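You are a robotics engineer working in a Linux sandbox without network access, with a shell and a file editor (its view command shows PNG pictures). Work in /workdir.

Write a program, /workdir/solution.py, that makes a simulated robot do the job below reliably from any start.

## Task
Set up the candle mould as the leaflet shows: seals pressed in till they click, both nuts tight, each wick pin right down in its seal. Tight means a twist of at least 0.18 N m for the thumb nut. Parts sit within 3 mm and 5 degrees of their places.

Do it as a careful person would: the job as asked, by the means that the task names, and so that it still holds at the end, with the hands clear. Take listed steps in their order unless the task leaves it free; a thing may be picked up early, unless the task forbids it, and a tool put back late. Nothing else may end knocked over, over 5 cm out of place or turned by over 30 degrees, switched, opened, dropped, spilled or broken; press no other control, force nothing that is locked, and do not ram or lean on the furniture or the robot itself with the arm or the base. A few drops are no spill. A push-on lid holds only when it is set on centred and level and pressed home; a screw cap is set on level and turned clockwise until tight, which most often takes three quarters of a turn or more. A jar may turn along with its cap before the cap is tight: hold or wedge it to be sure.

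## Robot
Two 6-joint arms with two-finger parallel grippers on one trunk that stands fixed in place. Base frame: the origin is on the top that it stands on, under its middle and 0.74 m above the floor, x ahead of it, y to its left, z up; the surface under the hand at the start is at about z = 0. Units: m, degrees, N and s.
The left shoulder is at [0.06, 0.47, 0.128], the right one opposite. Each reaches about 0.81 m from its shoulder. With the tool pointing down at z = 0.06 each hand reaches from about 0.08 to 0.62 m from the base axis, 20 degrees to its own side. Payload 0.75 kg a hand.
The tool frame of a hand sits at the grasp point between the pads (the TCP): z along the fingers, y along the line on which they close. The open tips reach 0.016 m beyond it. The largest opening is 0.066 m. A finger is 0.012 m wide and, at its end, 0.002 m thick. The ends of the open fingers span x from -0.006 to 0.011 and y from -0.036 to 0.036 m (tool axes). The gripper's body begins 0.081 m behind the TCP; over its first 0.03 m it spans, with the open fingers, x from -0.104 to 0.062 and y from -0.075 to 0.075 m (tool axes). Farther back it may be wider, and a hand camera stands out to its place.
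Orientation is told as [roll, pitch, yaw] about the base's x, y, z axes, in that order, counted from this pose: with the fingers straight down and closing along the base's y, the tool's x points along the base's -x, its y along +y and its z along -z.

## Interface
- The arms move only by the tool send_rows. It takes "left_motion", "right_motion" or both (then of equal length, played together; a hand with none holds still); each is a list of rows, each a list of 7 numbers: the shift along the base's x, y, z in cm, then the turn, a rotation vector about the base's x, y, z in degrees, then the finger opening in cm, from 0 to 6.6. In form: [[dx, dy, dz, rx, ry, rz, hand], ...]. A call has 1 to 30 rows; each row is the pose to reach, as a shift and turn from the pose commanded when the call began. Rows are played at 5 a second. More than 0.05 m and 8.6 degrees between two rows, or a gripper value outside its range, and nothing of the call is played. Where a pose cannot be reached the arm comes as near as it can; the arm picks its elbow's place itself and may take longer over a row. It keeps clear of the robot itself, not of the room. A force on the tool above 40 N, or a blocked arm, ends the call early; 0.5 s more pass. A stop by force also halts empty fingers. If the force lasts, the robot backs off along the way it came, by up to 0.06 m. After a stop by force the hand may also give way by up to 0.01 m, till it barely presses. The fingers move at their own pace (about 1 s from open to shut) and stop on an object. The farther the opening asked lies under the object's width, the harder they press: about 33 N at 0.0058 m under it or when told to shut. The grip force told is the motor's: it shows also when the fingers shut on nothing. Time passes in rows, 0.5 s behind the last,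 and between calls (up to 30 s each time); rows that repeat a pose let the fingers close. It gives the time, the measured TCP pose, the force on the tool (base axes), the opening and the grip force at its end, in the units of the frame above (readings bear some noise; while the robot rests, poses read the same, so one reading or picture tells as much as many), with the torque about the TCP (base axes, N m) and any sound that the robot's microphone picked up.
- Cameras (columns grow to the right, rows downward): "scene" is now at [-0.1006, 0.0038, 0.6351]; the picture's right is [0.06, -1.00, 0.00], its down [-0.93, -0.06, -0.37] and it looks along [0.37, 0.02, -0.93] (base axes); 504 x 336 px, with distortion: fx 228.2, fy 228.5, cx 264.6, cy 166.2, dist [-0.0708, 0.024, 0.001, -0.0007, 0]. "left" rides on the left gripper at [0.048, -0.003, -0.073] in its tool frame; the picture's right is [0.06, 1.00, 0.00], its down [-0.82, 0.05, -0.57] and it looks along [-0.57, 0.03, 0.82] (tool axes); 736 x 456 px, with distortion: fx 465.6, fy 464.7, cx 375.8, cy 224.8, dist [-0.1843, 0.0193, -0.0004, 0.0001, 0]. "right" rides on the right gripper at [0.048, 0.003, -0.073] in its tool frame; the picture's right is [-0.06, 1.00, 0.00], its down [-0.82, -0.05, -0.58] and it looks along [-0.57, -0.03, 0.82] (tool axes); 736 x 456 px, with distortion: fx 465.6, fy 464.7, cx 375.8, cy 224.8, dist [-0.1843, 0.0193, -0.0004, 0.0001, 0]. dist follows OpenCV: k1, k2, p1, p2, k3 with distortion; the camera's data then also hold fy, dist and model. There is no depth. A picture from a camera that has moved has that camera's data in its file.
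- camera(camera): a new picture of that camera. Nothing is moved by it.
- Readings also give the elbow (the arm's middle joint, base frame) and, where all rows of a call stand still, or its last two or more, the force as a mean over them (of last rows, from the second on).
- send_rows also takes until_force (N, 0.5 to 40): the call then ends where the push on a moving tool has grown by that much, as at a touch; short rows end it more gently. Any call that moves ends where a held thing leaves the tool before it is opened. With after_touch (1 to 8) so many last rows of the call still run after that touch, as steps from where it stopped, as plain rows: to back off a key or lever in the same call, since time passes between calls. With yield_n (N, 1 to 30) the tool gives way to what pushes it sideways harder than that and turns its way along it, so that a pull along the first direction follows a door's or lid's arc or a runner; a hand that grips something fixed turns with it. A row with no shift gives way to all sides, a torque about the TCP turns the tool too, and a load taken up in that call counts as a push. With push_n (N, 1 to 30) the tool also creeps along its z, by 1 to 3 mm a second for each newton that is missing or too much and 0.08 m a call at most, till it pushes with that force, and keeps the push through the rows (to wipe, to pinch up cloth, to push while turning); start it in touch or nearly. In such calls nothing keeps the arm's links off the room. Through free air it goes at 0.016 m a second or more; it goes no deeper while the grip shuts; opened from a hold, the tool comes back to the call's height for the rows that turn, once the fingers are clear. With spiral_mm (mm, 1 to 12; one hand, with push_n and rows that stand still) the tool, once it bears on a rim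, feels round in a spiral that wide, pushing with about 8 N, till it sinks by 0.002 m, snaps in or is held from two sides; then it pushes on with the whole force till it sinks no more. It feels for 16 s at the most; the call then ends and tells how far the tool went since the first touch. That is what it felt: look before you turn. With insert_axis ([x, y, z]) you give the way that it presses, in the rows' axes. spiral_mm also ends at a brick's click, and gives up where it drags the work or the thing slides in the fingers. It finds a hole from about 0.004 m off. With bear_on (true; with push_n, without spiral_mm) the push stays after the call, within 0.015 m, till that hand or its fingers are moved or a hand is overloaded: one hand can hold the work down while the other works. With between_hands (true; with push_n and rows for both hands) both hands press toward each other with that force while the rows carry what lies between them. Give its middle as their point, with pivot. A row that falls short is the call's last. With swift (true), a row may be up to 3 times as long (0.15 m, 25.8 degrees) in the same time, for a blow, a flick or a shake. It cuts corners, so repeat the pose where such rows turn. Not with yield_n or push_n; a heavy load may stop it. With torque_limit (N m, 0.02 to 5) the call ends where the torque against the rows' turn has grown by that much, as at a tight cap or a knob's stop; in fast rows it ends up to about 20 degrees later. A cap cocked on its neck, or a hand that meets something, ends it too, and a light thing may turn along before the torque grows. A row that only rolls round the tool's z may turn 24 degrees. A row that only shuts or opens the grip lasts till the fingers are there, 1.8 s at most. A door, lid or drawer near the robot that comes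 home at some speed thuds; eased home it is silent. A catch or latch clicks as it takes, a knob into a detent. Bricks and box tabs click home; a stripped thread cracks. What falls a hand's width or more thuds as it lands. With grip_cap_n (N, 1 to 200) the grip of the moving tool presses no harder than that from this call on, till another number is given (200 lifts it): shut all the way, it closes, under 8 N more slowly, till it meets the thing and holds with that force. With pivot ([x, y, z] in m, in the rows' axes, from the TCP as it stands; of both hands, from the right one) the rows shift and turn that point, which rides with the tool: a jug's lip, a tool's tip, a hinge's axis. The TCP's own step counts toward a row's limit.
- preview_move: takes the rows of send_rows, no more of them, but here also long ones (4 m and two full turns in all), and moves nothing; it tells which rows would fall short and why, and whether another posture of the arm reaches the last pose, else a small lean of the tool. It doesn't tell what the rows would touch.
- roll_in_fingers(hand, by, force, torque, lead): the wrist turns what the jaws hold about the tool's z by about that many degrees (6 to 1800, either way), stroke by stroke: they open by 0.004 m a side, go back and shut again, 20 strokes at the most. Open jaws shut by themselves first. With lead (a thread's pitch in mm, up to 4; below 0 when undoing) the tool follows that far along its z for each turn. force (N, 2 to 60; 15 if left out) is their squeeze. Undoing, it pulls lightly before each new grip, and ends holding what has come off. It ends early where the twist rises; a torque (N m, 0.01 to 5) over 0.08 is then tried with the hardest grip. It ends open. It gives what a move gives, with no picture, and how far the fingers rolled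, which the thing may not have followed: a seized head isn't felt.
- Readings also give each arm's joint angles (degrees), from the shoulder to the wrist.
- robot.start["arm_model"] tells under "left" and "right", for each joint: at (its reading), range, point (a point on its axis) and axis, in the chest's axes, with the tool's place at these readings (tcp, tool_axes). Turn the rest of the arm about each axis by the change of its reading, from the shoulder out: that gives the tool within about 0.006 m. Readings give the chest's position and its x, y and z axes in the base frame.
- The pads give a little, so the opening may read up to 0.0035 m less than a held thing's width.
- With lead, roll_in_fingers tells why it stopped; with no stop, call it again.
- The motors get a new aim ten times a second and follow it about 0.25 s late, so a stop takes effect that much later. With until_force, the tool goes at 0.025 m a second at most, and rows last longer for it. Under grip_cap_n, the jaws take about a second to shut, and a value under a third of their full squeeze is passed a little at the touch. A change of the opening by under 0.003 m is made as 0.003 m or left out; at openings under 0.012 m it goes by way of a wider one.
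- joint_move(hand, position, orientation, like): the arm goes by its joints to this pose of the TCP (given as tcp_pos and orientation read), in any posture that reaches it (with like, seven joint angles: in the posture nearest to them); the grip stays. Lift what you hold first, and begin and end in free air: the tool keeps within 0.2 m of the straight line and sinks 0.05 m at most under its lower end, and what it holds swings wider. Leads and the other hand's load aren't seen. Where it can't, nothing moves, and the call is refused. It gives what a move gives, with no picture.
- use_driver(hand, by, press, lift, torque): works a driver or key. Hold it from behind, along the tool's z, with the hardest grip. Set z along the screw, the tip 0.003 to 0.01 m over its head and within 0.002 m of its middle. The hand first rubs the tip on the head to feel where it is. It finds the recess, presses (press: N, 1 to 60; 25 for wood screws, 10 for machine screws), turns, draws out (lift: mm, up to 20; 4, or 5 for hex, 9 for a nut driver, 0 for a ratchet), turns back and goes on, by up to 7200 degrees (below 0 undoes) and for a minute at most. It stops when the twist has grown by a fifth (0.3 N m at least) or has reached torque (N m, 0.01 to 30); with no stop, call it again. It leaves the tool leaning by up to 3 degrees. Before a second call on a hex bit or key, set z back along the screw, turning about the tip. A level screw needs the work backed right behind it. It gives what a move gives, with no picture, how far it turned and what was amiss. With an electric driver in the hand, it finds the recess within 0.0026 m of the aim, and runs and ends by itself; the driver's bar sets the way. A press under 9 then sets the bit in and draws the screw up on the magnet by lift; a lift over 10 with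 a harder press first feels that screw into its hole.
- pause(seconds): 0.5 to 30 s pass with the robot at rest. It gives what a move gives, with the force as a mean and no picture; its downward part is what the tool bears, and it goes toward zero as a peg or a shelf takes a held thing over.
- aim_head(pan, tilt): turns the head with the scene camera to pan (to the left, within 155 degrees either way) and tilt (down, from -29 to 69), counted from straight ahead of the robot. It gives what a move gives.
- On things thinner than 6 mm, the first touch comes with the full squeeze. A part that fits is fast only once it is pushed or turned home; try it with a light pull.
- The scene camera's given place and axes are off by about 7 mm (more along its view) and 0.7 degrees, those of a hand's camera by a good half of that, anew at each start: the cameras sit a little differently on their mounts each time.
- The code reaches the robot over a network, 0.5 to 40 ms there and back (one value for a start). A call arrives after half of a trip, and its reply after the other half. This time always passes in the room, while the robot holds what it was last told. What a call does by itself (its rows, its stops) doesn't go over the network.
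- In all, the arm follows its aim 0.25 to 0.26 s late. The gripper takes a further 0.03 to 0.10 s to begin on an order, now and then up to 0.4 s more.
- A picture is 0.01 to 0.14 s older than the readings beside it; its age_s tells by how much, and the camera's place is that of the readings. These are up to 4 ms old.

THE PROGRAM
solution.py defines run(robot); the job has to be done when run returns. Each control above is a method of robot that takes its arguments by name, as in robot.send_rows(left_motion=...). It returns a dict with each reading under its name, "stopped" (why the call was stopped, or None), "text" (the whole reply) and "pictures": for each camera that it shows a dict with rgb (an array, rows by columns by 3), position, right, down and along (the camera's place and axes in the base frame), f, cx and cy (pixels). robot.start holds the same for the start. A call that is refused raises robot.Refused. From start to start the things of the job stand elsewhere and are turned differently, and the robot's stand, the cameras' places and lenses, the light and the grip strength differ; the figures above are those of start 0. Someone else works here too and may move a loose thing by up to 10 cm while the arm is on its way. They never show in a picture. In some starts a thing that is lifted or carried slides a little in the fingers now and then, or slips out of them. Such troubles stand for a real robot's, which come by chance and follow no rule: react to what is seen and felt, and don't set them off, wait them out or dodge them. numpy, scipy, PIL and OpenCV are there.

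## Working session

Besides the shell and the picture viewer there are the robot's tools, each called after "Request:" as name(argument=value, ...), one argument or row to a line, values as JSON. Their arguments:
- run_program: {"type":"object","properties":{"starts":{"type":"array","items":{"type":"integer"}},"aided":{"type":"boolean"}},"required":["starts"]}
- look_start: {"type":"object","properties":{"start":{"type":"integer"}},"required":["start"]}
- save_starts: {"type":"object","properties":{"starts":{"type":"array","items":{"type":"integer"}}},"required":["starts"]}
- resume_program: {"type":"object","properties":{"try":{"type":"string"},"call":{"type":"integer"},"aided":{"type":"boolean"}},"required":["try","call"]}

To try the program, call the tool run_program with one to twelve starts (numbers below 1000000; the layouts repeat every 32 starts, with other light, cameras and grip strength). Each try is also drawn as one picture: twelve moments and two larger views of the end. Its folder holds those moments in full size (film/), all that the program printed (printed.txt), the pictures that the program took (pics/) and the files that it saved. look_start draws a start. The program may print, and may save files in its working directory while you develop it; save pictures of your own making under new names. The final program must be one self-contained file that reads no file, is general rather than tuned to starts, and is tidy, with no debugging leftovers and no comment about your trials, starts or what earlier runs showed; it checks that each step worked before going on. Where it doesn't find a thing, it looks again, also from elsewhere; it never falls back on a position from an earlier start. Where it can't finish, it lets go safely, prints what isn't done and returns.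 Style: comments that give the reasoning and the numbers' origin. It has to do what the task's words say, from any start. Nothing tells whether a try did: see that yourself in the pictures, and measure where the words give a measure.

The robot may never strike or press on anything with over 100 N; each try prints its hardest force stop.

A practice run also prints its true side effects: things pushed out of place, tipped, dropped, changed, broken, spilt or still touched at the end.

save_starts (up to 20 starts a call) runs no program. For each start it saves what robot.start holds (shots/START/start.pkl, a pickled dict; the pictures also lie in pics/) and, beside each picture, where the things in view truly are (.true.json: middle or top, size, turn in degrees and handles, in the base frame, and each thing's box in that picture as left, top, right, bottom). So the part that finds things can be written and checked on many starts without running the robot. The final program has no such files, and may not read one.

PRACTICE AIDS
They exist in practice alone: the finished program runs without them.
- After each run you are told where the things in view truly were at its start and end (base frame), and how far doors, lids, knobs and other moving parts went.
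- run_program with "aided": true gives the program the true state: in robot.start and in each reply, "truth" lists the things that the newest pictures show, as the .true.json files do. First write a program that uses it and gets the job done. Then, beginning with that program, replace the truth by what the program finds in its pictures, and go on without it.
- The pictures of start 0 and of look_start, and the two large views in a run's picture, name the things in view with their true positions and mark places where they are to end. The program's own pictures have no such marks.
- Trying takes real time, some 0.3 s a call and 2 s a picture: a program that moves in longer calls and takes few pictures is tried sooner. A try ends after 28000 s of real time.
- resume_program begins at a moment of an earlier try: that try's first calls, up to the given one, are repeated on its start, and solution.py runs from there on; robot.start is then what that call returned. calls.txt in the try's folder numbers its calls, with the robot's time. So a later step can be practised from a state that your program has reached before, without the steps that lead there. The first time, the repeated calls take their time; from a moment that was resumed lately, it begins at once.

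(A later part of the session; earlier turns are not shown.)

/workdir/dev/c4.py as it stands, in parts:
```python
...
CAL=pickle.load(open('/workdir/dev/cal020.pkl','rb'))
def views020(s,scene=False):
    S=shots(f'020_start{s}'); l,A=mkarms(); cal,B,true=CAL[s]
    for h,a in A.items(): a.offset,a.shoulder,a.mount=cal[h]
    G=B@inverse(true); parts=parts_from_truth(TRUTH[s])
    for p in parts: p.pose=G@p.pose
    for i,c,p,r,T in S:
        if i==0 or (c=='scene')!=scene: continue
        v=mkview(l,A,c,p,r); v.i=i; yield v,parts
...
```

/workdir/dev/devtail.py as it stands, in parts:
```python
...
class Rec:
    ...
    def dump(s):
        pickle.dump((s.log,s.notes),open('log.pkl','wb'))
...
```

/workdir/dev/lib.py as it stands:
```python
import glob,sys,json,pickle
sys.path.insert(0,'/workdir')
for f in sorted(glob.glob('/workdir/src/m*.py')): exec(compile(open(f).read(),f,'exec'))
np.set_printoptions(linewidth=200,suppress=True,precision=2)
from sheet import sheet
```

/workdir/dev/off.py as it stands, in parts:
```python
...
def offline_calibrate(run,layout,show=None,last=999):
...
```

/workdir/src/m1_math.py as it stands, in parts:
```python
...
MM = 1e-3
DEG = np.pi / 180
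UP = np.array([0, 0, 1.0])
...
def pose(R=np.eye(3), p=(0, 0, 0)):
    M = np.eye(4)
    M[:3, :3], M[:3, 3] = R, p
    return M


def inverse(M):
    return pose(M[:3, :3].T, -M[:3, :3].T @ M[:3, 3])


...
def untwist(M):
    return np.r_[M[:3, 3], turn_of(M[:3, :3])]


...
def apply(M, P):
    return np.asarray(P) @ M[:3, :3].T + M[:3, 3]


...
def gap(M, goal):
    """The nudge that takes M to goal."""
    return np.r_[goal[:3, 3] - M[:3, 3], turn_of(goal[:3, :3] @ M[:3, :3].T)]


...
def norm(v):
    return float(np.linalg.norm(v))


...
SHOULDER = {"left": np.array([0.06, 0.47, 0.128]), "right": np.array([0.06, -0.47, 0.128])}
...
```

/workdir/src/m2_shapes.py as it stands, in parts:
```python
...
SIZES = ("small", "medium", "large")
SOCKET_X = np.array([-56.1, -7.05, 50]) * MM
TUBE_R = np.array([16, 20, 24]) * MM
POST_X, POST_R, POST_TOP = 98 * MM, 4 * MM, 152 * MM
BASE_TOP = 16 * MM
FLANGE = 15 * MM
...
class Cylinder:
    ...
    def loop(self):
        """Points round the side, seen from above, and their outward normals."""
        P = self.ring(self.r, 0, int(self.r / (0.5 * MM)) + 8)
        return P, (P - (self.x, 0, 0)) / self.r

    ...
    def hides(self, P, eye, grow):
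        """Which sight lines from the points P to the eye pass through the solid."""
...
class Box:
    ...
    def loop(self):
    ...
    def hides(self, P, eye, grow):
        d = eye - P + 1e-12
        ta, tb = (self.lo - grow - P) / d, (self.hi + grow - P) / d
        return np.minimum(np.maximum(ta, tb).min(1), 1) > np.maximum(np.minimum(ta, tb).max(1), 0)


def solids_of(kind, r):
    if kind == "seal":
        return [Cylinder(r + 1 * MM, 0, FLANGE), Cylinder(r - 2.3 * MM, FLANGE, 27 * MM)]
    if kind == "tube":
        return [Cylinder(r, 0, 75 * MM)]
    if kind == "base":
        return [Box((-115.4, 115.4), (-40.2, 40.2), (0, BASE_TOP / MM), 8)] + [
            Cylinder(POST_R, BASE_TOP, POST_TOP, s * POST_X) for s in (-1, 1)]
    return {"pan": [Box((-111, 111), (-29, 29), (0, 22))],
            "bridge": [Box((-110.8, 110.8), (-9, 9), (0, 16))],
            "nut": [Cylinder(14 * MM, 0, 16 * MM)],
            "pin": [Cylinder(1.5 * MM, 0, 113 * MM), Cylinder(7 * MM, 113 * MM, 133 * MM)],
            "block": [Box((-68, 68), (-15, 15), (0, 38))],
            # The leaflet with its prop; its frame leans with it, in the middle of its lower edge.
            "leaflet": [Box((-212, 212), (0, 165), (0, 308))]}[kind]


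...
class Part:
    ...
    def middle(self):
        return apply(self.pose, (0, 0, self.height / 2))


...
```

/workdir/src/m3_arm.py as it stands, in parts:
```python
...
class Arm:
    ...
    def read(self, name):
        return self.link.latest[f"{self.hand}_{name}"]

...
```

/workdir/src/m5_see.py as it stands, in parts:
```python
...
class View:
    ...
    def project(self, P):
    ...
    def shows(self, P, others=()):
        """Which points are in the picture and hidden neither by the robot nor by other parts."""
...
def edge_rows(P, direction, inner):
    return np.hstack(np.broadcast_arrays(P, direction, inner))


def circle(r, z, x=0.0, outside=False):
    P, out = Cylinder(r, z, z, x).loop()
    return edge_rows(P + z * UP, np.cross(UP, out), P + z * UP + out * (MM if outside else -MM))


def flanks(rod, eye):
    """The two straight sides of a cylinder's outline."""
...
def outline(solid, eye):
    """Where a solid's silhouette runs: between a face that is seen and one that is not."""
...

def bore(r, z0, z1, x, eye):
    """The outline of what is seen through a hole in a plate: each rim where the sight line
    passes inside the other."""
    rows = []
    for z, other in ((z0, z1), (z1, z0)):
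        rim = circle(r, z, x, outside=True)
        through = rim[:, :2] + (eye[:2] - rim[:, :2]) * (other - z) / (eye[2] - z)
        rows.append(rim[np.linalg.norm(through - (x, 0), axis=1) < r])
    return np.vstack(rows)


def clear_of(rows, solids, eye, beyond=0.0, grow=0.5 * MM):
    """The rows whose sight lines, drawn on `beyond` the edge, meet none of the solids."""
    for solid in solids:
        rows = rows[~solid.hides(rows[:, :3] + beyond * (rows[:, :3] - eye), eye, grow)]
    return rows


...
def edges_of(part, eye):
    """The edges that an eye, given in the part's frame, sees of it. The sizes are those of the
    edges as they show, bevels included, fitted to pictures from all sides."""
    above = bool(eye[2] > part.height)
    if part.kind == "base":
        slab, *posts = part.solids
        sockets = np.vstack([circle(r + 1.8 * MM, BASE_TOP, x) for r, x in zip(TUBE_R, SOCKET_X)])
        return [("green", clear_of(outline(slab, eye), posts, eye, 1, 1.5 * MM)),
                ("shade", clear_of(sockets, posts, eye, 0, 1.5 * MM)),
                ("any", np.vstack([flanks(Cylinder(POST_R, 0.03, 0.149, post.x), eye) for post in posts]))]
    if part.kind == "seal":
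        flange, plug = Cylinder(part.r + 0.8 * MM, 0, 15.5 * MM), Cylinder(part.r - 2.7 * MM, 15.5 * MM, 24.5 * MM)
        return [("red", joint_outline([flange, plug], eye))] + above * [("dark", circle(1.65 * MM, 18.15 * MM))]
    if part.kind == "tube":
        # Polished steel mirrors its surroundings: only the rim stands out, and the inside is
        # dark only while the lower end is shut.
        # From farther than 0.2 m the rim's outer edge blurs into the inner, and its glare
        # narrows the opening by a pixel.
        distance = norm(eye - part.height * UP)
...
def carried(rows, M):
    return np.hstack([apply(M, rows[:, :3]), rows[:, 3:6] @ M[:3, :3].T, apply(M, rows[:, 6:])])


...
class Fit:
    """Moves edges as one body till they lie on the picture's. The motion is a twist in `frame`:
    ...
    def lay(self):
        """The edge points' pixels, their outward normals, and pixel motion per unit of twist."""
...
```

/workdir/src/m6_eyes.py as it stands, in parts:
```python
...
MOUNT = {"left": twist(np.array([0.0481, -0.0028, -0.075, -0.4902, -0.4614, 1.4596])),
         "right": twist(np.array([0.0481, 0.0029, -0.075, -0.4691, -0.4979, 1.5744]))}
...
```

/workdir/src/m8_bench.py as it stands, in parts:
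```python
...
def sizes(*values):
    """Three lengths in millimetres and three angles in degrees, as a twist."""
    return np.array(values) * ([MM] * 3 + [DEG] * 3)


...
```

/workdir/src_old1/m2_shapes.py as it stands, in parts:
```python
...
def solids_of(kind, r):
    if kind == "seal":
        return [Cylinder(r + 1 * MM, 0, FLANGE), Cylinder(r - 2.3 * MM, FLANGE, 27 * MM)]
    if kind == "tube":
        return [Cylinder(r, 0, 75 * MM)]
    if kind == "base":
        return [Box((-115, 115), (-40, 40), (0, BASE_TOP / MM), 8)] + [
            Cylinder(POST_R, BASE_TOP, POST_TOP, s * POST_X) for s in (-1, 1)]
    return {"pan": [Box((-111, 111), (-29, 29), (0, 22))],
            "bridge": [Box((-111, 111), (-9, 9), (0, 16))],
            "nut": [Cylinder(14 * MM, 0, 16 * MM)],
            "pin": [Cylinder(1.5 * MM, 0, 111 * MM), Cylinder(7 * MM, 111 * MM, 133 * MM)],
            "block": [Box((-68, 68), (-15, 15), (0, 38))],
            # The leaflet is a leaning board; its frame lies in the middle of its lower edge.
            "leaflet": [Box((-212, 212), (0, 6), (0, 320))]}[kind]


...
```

```bash
cd /workdir/dev; cat c4.py; cat off.py; sed -n 1,30p aid.py
```

```text
from off import *
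from t4 import dimfit
CAL=pickle.load(open('/workdir/dev/cal020.pkl','rb'))
def views020(s,scene=False):
    S=shots(f'020_start{s}'); l,A=mkarms(); cal,B,true=CAL[s]
    for h,a in A.items(): a.offset,a.shoulder,a.mount=cal[h]
    G=B@inverse(true); parts=parts_from_truth(TRUTH[s])
    for p in parts: p.pose=G@p.pose
    for i,c,p,r,T in S:
        if i==0 or (c=='scene')!=scene: continue
        v=mkview(l,A,c,p,r); v.i=i; yield v,parts
def crop(v,f,part,half,text='',scale=4):
    c=np.int32(v.project(part.middle() if part.kind not in('tube','pin') else apply(part.pose,(0,0,part.height-.01)))); im=cv2.copyMakeBorder(draw(v,[f],scale,False),*[half*scale]*4,0); x,y=np.clip(c,0,v.size-1)*scale
    im=im[y:y+2*half*scale,x:x+2*half*scale].copy(); cv2.putText(im,text,(2,14),0,.5,(0,255,255),1); return im
if __name__=='__main__':
    kind=sys.argv[1]; keys=sys.argv[2].split(','); items=[]; ims=[]
    for s in CAL:
        for v,parts in views020(s):
            used=False
            for p in parts:
                if p.kind!=kind: continue
                rest=[o for o in parts if o is not p]
                if v.shows(apply(p.pose,p.corners),rest).mean()<.9 or norm(p.middle()-v.pose[:3,3])>(.34 if p.round else .45): continue
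                q=Part(p.kind,p.size,p.pose); sig=[5*MM,5*MM,.5*MM,.001,.001,.03 if not p.round else 1e-4]
                f=Fit(v,edges_in(v,[q],rest)[0],q.pose,sig,(6*MM,6*MM,0,0,0,0 if p.round else 2*DEG)); q.pose=f.motion@q.pose
                if len(ims)<48 and (len(items)%2==0): ims.append(crop(v,f,q,50 if p.round else 160,'%d/%d '%(s,v.i)+' '.join('%.2f'%x for x in f.supports)+' d%.1f'%norm(f.x[:2]/MM),2 if p.round else 1))
                v.others=(); 
                if f.support>.3 and len(items)<70: items.append((v,q,sig))
    print(len(items))
    sheet(ims,8 if ims[0].shape[0]<300 else 6,'/workdir/v/a.png')
    for k in range(4): dimfit(items,keys)
from lib import *
import time
exec(open('/workdir/dev/aid.py').read())
TRUTH=pickle.load(open('/workdir/dev/truth.pkl','rb'))
class L: pass
def shots(run):
    """(index, camera, picture, readings, truth)"""
    log=pickle.load(open(f"/workdir/runs/{run}/log.pkl","rb")); out=[]; last=log[0][2]
    for i,e in enumerate(log):
        if 'left_tcp_pos' in e[2]: last=e[2]
        for c,p in (e[2].get('pictures') or {}).items(): out.append((i,c,p,last,e[2].get('truth')))
    return out
def mkarms():
    l=L(); A={h:Arm(l,h) for h in SHOULDER}
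    for a in A.values(): a.mount=MOUNT[a.hand]; a.mount_by_fingers=a.mount
    return l,A
def mkview(l,A,c,p,r):
    l.latest=r
    if c=='scene':
        U,_,V=np.linalg.svd(np.array([p['right'],p['down'],p['along']]).T); v=View(p,pose(U@V,p['position']))
    else: v=View(p,A[c].tool()@A[c].mount)
    v.block_balls(np.vstack([POLE]+[arm_balls(a)[:10 if h==c else None] for h,a in A.items()]))
    if c!='scene': hide_fingers(v,A[c].tool(),A[c].read('opening'))
    v.name=c; return v
def draw(v,fits,scale=1,mask=True,text=''):
    im=(255*(v.rgb[:,:,::-1]/255.)**0.75).astype(np.uint8)
    if mask: im[v.depth<255]=(im[v.depth<255]*.6+np.array([80,0,0])).astype(np.uint8)
    im=cv2.resize(im,None,fx=scale,fy=scale,interpolation=cv2.INTER_CUBIC)
    for f in fits:
        if f.count<8: continue
        uv=f.lay()[0]; w=getattr(f,'w',np.ones(len(uv)))
        for p,k in zip(uv,w):
            if abs(p).max()<3000: cv2.circle(im,tuple(int(x*16) for x in (p+.5)*scale-.5),14,(0,255,0) if k>.3 else (255,0,255),-1,cv2.LINE_AA,4)
    cv2.putText(im,text,(4,20),0,.6,(0,255,255),2); return im
def offline_calibrate(run,layout,show=None,last=999):
    S=shots(run); l,A=mkarms(); parts=parts_from_truth(TRUTH[layout]); base=[p for p in parts if p.kind=='base'][0]; true=base.pose.copy(); base.pose=shifted(true,(.005,-.004,0))
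    for h,a in A.items():
        f=fit_mount(a,[(p,r[h+'_opening']) for i,c,p,r,_ in S if c==h and r[h+'_opening']>.06][:3])
        if show is not None: print(h,'fingers %.2f'%f.support,untwist(inverse(MOUNT[h])@a.mount)*[1e3,1e3,1e3,57,57,57])
    V=[]
    for i,c,p,r,_ in S:
        if c=='scene' or i==0 or i>last: continue
        v=mkview(l,A,c,p,r); v.q=A[c].q_read(); v.i=i; v.shot=(c,p,r)
        if v.shows(apply(base.pose,base.solids[0].loop()[0])).mean()>.55: V.append(v)
    for stages in ([((.04,.04,0,0,0,12*DEG),(16,12,9)),((0,)*6,(12,8,6,4))],[((.008,.008,0,0,0,2*DEG),(9,6,4,3))],[((0,)*6,(4,3,2,2))]):
        sights=[]
        for v in V:
            a=A[v.name]; v.pose=a.tool(v.q+a.offset)@a.mount; b=Part('base',at=base.pose)
            for spread,reaches in stages:
                f=Fit(v,edges_in(v,[b],[])[0],b.pose,[.02]*3+[3*DEG]*3,spread,reaches); b.pose=f.motion@b.pose
            s=Sighting(a,v.q,inverse(v.pose)@b.pose,f); s.fit=f; s.shot=v.shot; s.view=v; s.seen=b.pose; sights.append(s)
        base.pose=calibrate(list(A.values()),sights,base.pose); mis=np.array([s.misfit for s in sights])
    if show is not None: show+=[draw(s.view,[s.fit],text='%d %.2f %.1f'%(s.view.i,s.fit.support,s.misfit)) for s in sights]
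    return S,l,A,parts,base,true,sights,mis

DQ={'left':np.radians([-.13,.02,.04,0,-.31,-4.76]),'right':np.radians([.98,.27,-.04,-2.21,-.57,1.81])}
NAMES={'small seal':('seal',0),'medium seal':('seal',1),'large seal':('seal',2),'small mould tube':('tube',0),'medium mould tube':('tube',1),'large mould tube':('tube',2),'pouring pan':('pan',None),'wick bridge':('bridge',None),'thumb nut':('nut',None),'wick pin':('pin',None),'mould base':('base',None)}
def parts_from_truth(things):
    P=[]
    for t in things:
        if t['name'] in NAMES:
            P.append(Part(*NAMES[t['name']],at=upright(*t['centre'][:2],t['yaw']*DEG,t['foot_top_z'][0])))
        if t['name']=='mould leaflet' and t['centre'][1]>-.4:
            P.append(Part('leaflet',at=upright(*t['centre'][:2],t['yaw']*DEG)@pose(about_x(-30*DEG),(0,-.095,0))))
    pins=[t['centre'] for t in things if t['name']=='wick pin' and t['foot_top_z'][0]==.005]
    if len(pins)==3 and not any(p.kind=='base' for p in P):
        c=np.mean(pins,0); P.append(Part('base',at=upright(round((c[0]-.131-.005)/.05)*.05+.005,round((c[1]-.27-.02)/.05)*.05+.02,-90*DEG)))
    b=[p for p in P if p.kind=='base']
    if b: P.append(Part('block',at=upright(b[0].pose[0,3]+.131,b[0].pose[1,3]+.27,-90*DEG)))
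    return P
RISE={'seal':20*MM,'tube':30*MM,'pan':65*MM,'bridge':42*MM,'nut':27*MM,'pin':128*MM}
class X:
    def __init__(s,robot):
        s.link=Link(robot); s.arms={h:Arm(s.link,h) for h in SHOULDER}
        for h,a in s.arms.items(): a.offset=DQ[h]
        s.parts=parts_from_truth(pickle.load(open('/workdir/dev/truth.pkl','rb'))[3]); s.base=s.get('base')
    def get(s,kind,i=0): return [p for p in s.parts if p.kind==kind and p.size in(None,i)][0 if kind in('seal','tube') else i]
    def seat(s,kind,i=0):
        x=SOCKET_X[i] if kind in('seal','tube','pin') else (i*2-1)*POST_X if kind=='nut' else 0
        return s.base.pose@upright(x,0,0,SEAT_Z[kind])
    def room(s,but=None): return Room([p for p in s.parts if p is not but])
    def parkq(s,a): return a.reach(pose(leaning(0,0),(0.3,SHOULDER[a.hand][1],0.32)))
    def go(s,a,q,body,but=None):
        r=s.room(but).route(a,a.q(),q,body); a.travel(r)
```

```bash
cd /workdir/dev; cat > r1.py <<'E'
from c4 import *
D=dict(lx=115.2,ly=40.1,top=17.5,cr=17.5,sz=17.5,r0=17.8,r1=21.8,r2=25.8,x0=-56.1,x1=-7.05,x2=50,px=98,pr=4,tz=152,tr=3.5,fz=15.,fr=0.)
def E(D,eye,sel=None):
    """rows with a fixed count; sel fixes the visibility"""
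    out=[]; slab=Box((-D['lx'],D['lx']),(-D['ly'],D['ly']),(0,D['top']),8); posts=[Cylinder(D['pr']*MM,.02,.152,s*D['px']*MM) for s in(-1,1)]
    out.append(('green',outline(slab,eye)))
    P,o=slab.loop(); f=((eye-P)*o).sum(1)>0
    out.append(('any',edge_rows(P+D['cr']*MM*UP,np.cross(UP,o),P.mean(0))[f]))
    R=[]
    for k in range(3):
        a=np.arange(48)*2*np.pi/48; o=np.c_[np.cos(a),np.sin(a),0*a]; P=o*D['r%d'%k]*MM+(D['x%d'%k]*MM,0,D['sz']*MM); R.append(edge_rows(P,np.cross(UP,o),P-o*MM))
    out.append(('shade',np.vstack(R)))
    out.append(('any',np.vstack([flanks(Cylinder(p.r,.03,.149,p.x),eye) for p in posts])))
    R=[]
    for p in posts:
        a=np.arange(16)*2*np.pi/16; o=np.c_[np.cos(a),np.sin(a),0*a]; P=o*D['tr']*MM+(p.x,0,D['tz']*MM); far=((eye-(p.x,0,0))*o).sum(1)<0; R.append(edge_rows(P,np.cross(UP,o),P-o*MM)[far])
    out.append(('any',np.vstack(R)))
    return out,posts
items=[]
for s in CAL:
    for v,parts in views020(s):
        b=[p for p in parts if p.kind=='base'][0]
        if v.shows(apply(b.pose,b.solids[0].loop()[0])).mean()>.55 and norm(b.middle()-v.pose[:3,3])<.4: items.append([v,b.pose.copy(),b.pose.copy(),[p for p in parts if p is not b]])
print(len(items))
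keys=sys.argv[1].split(','); sig=sizes(*eval(sys.argv[2]))
for it in range(4):
    H=np.zeros((len(keys),)*2); g=np.zeros(len(keys)); sups=[]; X=[]
    for item in items:
        v,at,at0,rest=item; eye=apply(inverse(at0),v.pose[:3,3]); e,posts=E(D,eye)
        sel=[v.shows(apply(at0,r[:,:3]),rest)&~np.any([p.hides(r[:,:3],eye,1.5*MM)&(k<3) for p in posts],0) for k,(c,r) in enumerate(e)]
        if min(m.sum() for m in sel[:4])<3: continue
        ed=[(c,carried(r[m],at0)) for (c,r),m in zip(e,sel) if m.any()]
        f=Fit(v,ed,at0,sig,sizes(3,3,0,0,0,0),(4,3,2,2)); uv,n,J=f.lay(); J=(J*n[:,:,None]).sum(1); M=f.motion@at0
        res=((f.found-uv)*n).sum(1); K=[]
        for k in keys:
            e2,_=E({**D,k:D[k]+.001},eye); P=np.vstack([r[m] for (c,r),m in zip(e2,sel) if m.any()])[:,:3]
            K.append(((v.project(apply(M,P))-uv)*n).sum(1)/.001)
        K=np.array(K).T; w=f.w; A=np.c_[J,K]; HH=A.T@(A*w[:,None]); gg=A.T@(w*res); HH[:6,:6]+=np.diag(sig**-2); gg[:6]-=f.x/sig**2
        S=np.linalg.solve(HH[:6,:6],np.c_[HH[:6,6:],gg[:6]]); H+=HH[6:,6:]-HH[6:,:6]@S[:,:-1]; g+=gg[6:]-HH[6:,:6]@S[:,-1]
        if len(f.supports)==5: sups.append(f.supports)
        X.append(f.x/sizes(1,1,1,1,1,1))
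    d=np.linalg.solve(H+np.eye(len(keys))*.01,g); sd=np.sqrt(np.diag(np.linalg.inv(H+np.eye(len(keys))*.01)))
    for k,x in zip(keys,d): D[k]+=x
    print(' '.join('%s %.2f'%(k,D[k]) for k in keys),np.mean(sups,0),np.mean(X,0))
print(sd)
E
python3 r1.py ly,top,cr,sz,r0,r1,r2,x0,x1,x2,px,pr,tz 5,5,5,1,1,1;  python3 r1.py lx,ly,top,cr,sz,r0,r1,r2,x0,x1,x2,px,pr,tz 1,1,1,.15,.15,.15
```

```text
104
ly 40.03 top 17.47 cr 17.44 sz 16.67 r0 17.82 r1 21.85 r2 25.88 x0 -56.24 x1 -7.09 x2 50.08 px 98.25 pr 3.93 tz 150.44 [0.71 0.71 0.8  0.75 0.36] [-0.22  0.   -1.82 -0.04  0.11 -0.01]
ly 40.01 top 17.48 cr 17.58 sz 16.46 r0 17.83 r1 21.87 r2 25.91 x0 -56.27 x1 -7.09 x2 50.13 px 98.33 pr 3.90 tz 149.82 [0.74 0.75 0.84 0.77 0.59] [-0.22 -0.   -1.29 -0.02  0.1   0.01]
ly 39.99 top 17.46 cr 17.63 sz 16.39 r0 17.83 r1 21.87 r2 25.92 x0 -56.27 x1 -7.09 x2 50.15 px 98.36 pr 3.89 tz 149.49 [0.75 0.76 0.85 0.78 0.64] [-0.15 -0.01 -1.06 -0.01  0.06  0.01]
ly 39.99 top 17.43 cr 17.64 sz 16.33 r0 17.83 r1 21.87 r2 25.92 x0 -56.27 x1 -7.09 x2 50.15 px 98.35 pr 3.89 tz 149.28 [0.75 0.76 0.85 0.78 0.66] [-0.12 -0.01 -0.92 -0.01  0.05  0.02]
[0.02 0.16 0.1  0.13 0.02 0.02 0.02 0.03 0.03 0.03 0.04 0.01 0.17]
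104
lx 114.99 ly 40.01 top 17.04 cr 17.41 sz 16.41 r0 17.78 r1 21.80 r2 25.82 x0 -56.10 x1 -7.07 x2 49.95 px 97.94 pr 3.92 tz 150.52 [0.7  0.67 0.8  0.75 0.17] [-0.08 -0.04 -1.33 -0.01  0.04 -0.01]
lx 114.97 ly 39.98 top 17.00 cr 17.52 sz 16.15 r0 17.79 r1 21.81 r2 25.84 x0 -56.12 x1 -7.08 x2 49.98 px 97.98 pr 3.89 tz 149.46 [0.73 0.75 0.84 0.77 0.3 ] [-0.12  0.02 -0.38 -0.01  0.06  0.01]
lx 114.97 ly 39.97 top 17.01 cr 17.60 sz 16.10 r0 17.79 r1 21.82 r2 25.85 x0 -56.11 x1 -7.07 x2 50.00 px 98.00 pr 3.88 tz 149.04 [0.74 0.76 0.85 0.77 0.59] [-0.07  0.02 -0.19 -0.    0.04  0.01]
lx 114.98 ly 39.97 top 17.01 cr 17.63 sz 16.08 r0 17.79 r1 21.82 r2 25.86 x0 -56.12 x1 -7.07 x2 50.01 px 98.01 pr 3.88 tz 148.91 [0.74 0.76 0.85 0.77 0.65] [-0.04  0.01 -0.08 -0.    0.03  0.01]
[0.07 0.04 0.14 0.09 0.11 0.02 0.02 0.02 0.04 0.03 0.04 0.06 0.01 0.11]
```

```bash
cd /workdir; cp -r src src_old3; python3 - <<'E'
import re
def sub(f,a,b):
    s=open(f).read(); assert s.count(a)==1,(f,a,s.count(a)); open(f,'w').write(s.replace(a,b))
sub('src/m2_shapes.py','BASE_TOP = 16 * MM','BASE_TOP = 20 * MM')
sub('src/m2_shapes.py','SOCKET_X = np.array([-56.1, -7.05, 50]) * MM','SOCKET_X = np.array([-56.1, -7.1, 50]) * MM')
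sub('src/m2_shapes.py','Box((-115.4, 115.4), (-40.2, 40.2), (0, BASE_TOP / MM), 8)','Box((-115, 115), (-40, 40), (0, BASE_TOP / MM), 8)')
sub('src/m5_see.py','''        slab, *posts = part.solids
        sockets = np.vstack([circle(r + 1.8 * MM, BASE_TOP, x) for r, x in zip(TUBE_R, SOCKET_X)])
        return [("green", clear_of(outline(slab, eye), posts, eye, 1, 1.5 * MM)),
                ("shade", clear_of(sockets, posts, eye, 0, 1.5 * MM)),
                ("any", np.vstack([flanks(Cylinder(POST_R, 0.03, 0.149, post.x), eye) for post in posts]))]
''','''        slab, posts = Box((-115, 115), (-40, 40), (2, 19), 8), part.solids[1:]
        sockets = np.vstack([circle(r + 1.8 * MM, 18.1 * MM, x) for r, x in zip(TUBE_R, SOCKET_X)])
        return [("green", clear_of(outline(slab, eye), posts, eye, 1, 1.5 * MM)),
                ("any", clear_of(crease(slab, 19.6 * MM, eye), posts, eye, 0, 1.5 * MM)),
                ("shade", clear_of(sockets, posts, eye, 0, 1.5 * MM)),
                ("any", np.vstack([flanks(Cylinder(3.9 * MM, 0.03, 0.149, post.x), eye) for post in posts]))]
''')
sub('src/m5_see.py','''def bore(r, z0''','''def crease(solid, z, eye):
    """The upper edge of the sides that are well in view; shading alone marks it."""
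    P, out = solid.loop()
    return edge_rows(P + z * UP, np.cross(UP, out), P.mean(0))[((eye - P) * out).sum(1) > 0.2 * norm(eye)][::2]


def bore(r, z0''')
E
cd dev; grep -n "cal020" *.py | head; cat > r2.py <<'E'
from off import *
CAL={}
for s in (0,1,4,7,8,12,14,20,25,30):
    S,l,A,parts,base,true,sights,mis=offline_calibrate(f'020_start{s}',s)
    CAL[s]=({h:(a.offset,a.shoulder,a.mount) for h,a in A.items()},base.pose,true)
    print(s,mis.round(1),[ (untwist(inverse(a.nominal)@a.shoulder)/sizes(1,1,1,1,1,1)).round(1) for a in A.values()],(gap(true,base.pose)/sizes(1,1,1,1,1,1)).round(1))
pickle.dump(CAL,open('cal020.pkl','wb'))
X=np.array([[np.r_[o/DEG,untwist(inverse(pose(p=SHOULDER[h]))@s)/sizes(1,1,1,1,1,1),untwist(inverse(MOUNT[h])@m)/sizes(1,1,1,1,1,1)] for h,(o,s,m) in c[0].items()] for c in CAL.values()])
print(X.mean(0)); print(X.std(0))
E
python3 r2.py
```

```text
c3.py:7:pickle.dump(C,open('cal020.pkl','wb'))
c4.py:3:CAL=pickle.load(open('/workdir/dev/cal020.pkl','rb'))
0 [0.5 0.6 0.9 6.1 0.4 0.5 0.2 0.4 4.4 0.7 0.7 0.8] [array([-1.7, -0.3, -0.4, -0. , -0.1, -0. ]), array([ 1.7,  0.3, -1.1, -0.3, -0.2, -0. ])] [ 0.6 -1.9  0.   0.   0.  -0.7]
1 [0.5 0.7 0.4 0.4 0.9 0.4 0.5 0.3 0.5 0.7] [array([ 0.7, -1.5, -0.9,  0.1,  0.1, -0. ]), array([-0.7,  1.5, -0.5, -0.4, -0.2,  0. ])] [5.6 1.9 0.  0.  0.  0.3]
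4 [0.5 0.9 0.7 0.9 0.7 0.2 0.5 0.7 0.6 0.3] [array([ 2.4, -2.9,  0. , -0.1,  0.1, -0. ]), array([-2.3,  2.9, -1.5, -0.1,  0.6,  0. ])] [-3.2 -0.5  0.  -0.  -0.   0.3]
7 [0.4 0.4 0.4 0.4 0.7 0.5 0.5 0.5 0.6 0.9] [array([ 0.1, -0.9, -0.1,  0.1, -0.1,  0. ]), array([-0.1,  0.9, -1.3,  0.1,  0.3,  0. ])] [ 2.3  3.4  0.  -0.  -0.   0.3]
8 [0.6 0.7 0.4 0.5 0.3 0.4 0.4 0.4 0.4 0.5] [array([ 3.3,  2.3, -1.7, -0.2,  0.1,  0. ]), array([-3.3, -2.3, -1.1, -0.2,  0.2,  0. ])] [-4.4 -3.7  0.   0.  -0.  -0.1]
12 [0.3 0.5 0.4 0.3 0.3 0.6 0.6 0.8 0.7 0.6] [array([-0. , -2.7, -0.8, -0.1, -0.1, -0. ]), array([ 0. ,  2.7, -0.9, -0.4,  0. ,  0. ])] [-4.1 -2.9  0.   0.   0.  -0.3]
14 [0.5 0.4 0.7 0.3 0.4 0.5 0.4 0.4 0.7 0.6] [array([-3.2,  0. , -0.4,  0.1,  0. , -0. ]), array([ 3.2, -0.1, -1.5,  0.3,  0.4, -0. ])] [ 2.   1.7  0.  -0.  -0.  -0.6]
20 [0.5 0.6 0.4 0.6 0.5 0.3 0.5 0.4 0.4 0.7] [array([-2. , -1.6, -1.7,  0.4, -0.3, -0. ]), array([ 1.9,  1.6, -0.6,  0. ,  0.3, -0. ])] [ 2.7  1.3  0.  -0.   0.  -0.1]
25 [0.5 0.4 0.4 0.6 0.5 0.5 0.3 0.5 0.6 0.7 0.6] [array([-0.5,  1.1,  0.6, -0.1,  0.1,  0. ]), array([ 0.5, -1.1, -0.7,  0.1,  0.2, -0. ])] [ 2.   0.8  0.  -0.  -0.  -0.1]
30 [0.3 0.5 0.4 0.3 0.9 0.5 0.4 0.6 0.5 0.6] [array([-1.1,  1.1, -1. ,  0.1, -0.1,  0. ]), array([ 1.2, -1.1, -1.8,  0.3,  0.5, -0. ])] [ 1.6  2.   0.  -0.  -0.   0. ]
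[[-0.1   0.08  0.03  0.38 -0.32  0.91 -0.21 -0.53 -0.62  0.04 -0.03 -0.    1.15  0.48 -1.68 -0.01  0.18 -0.11]
 [-0.04 -0.2  -0.09 -0.2   0.3  -0.34  0.22  0.53 -1.1  -0.06  0.21 -0.   -0.26 -0.09  0.52 -0.06 -0.04  0.07]]
[[0.89 0.16 0.23 2.82 1.24 1.44 1.87 1.61 0.7  0.15 0.12 0.   1.08 1.96 3.87 0.26 0.23 0.11]
 [0.83 0.21 0.27 2.58 1.51 2.1  1.87 1.61 0.4  0.25 0.26 0.   1.89 2.78 5.08 0.24 0.22 0.21]]
```

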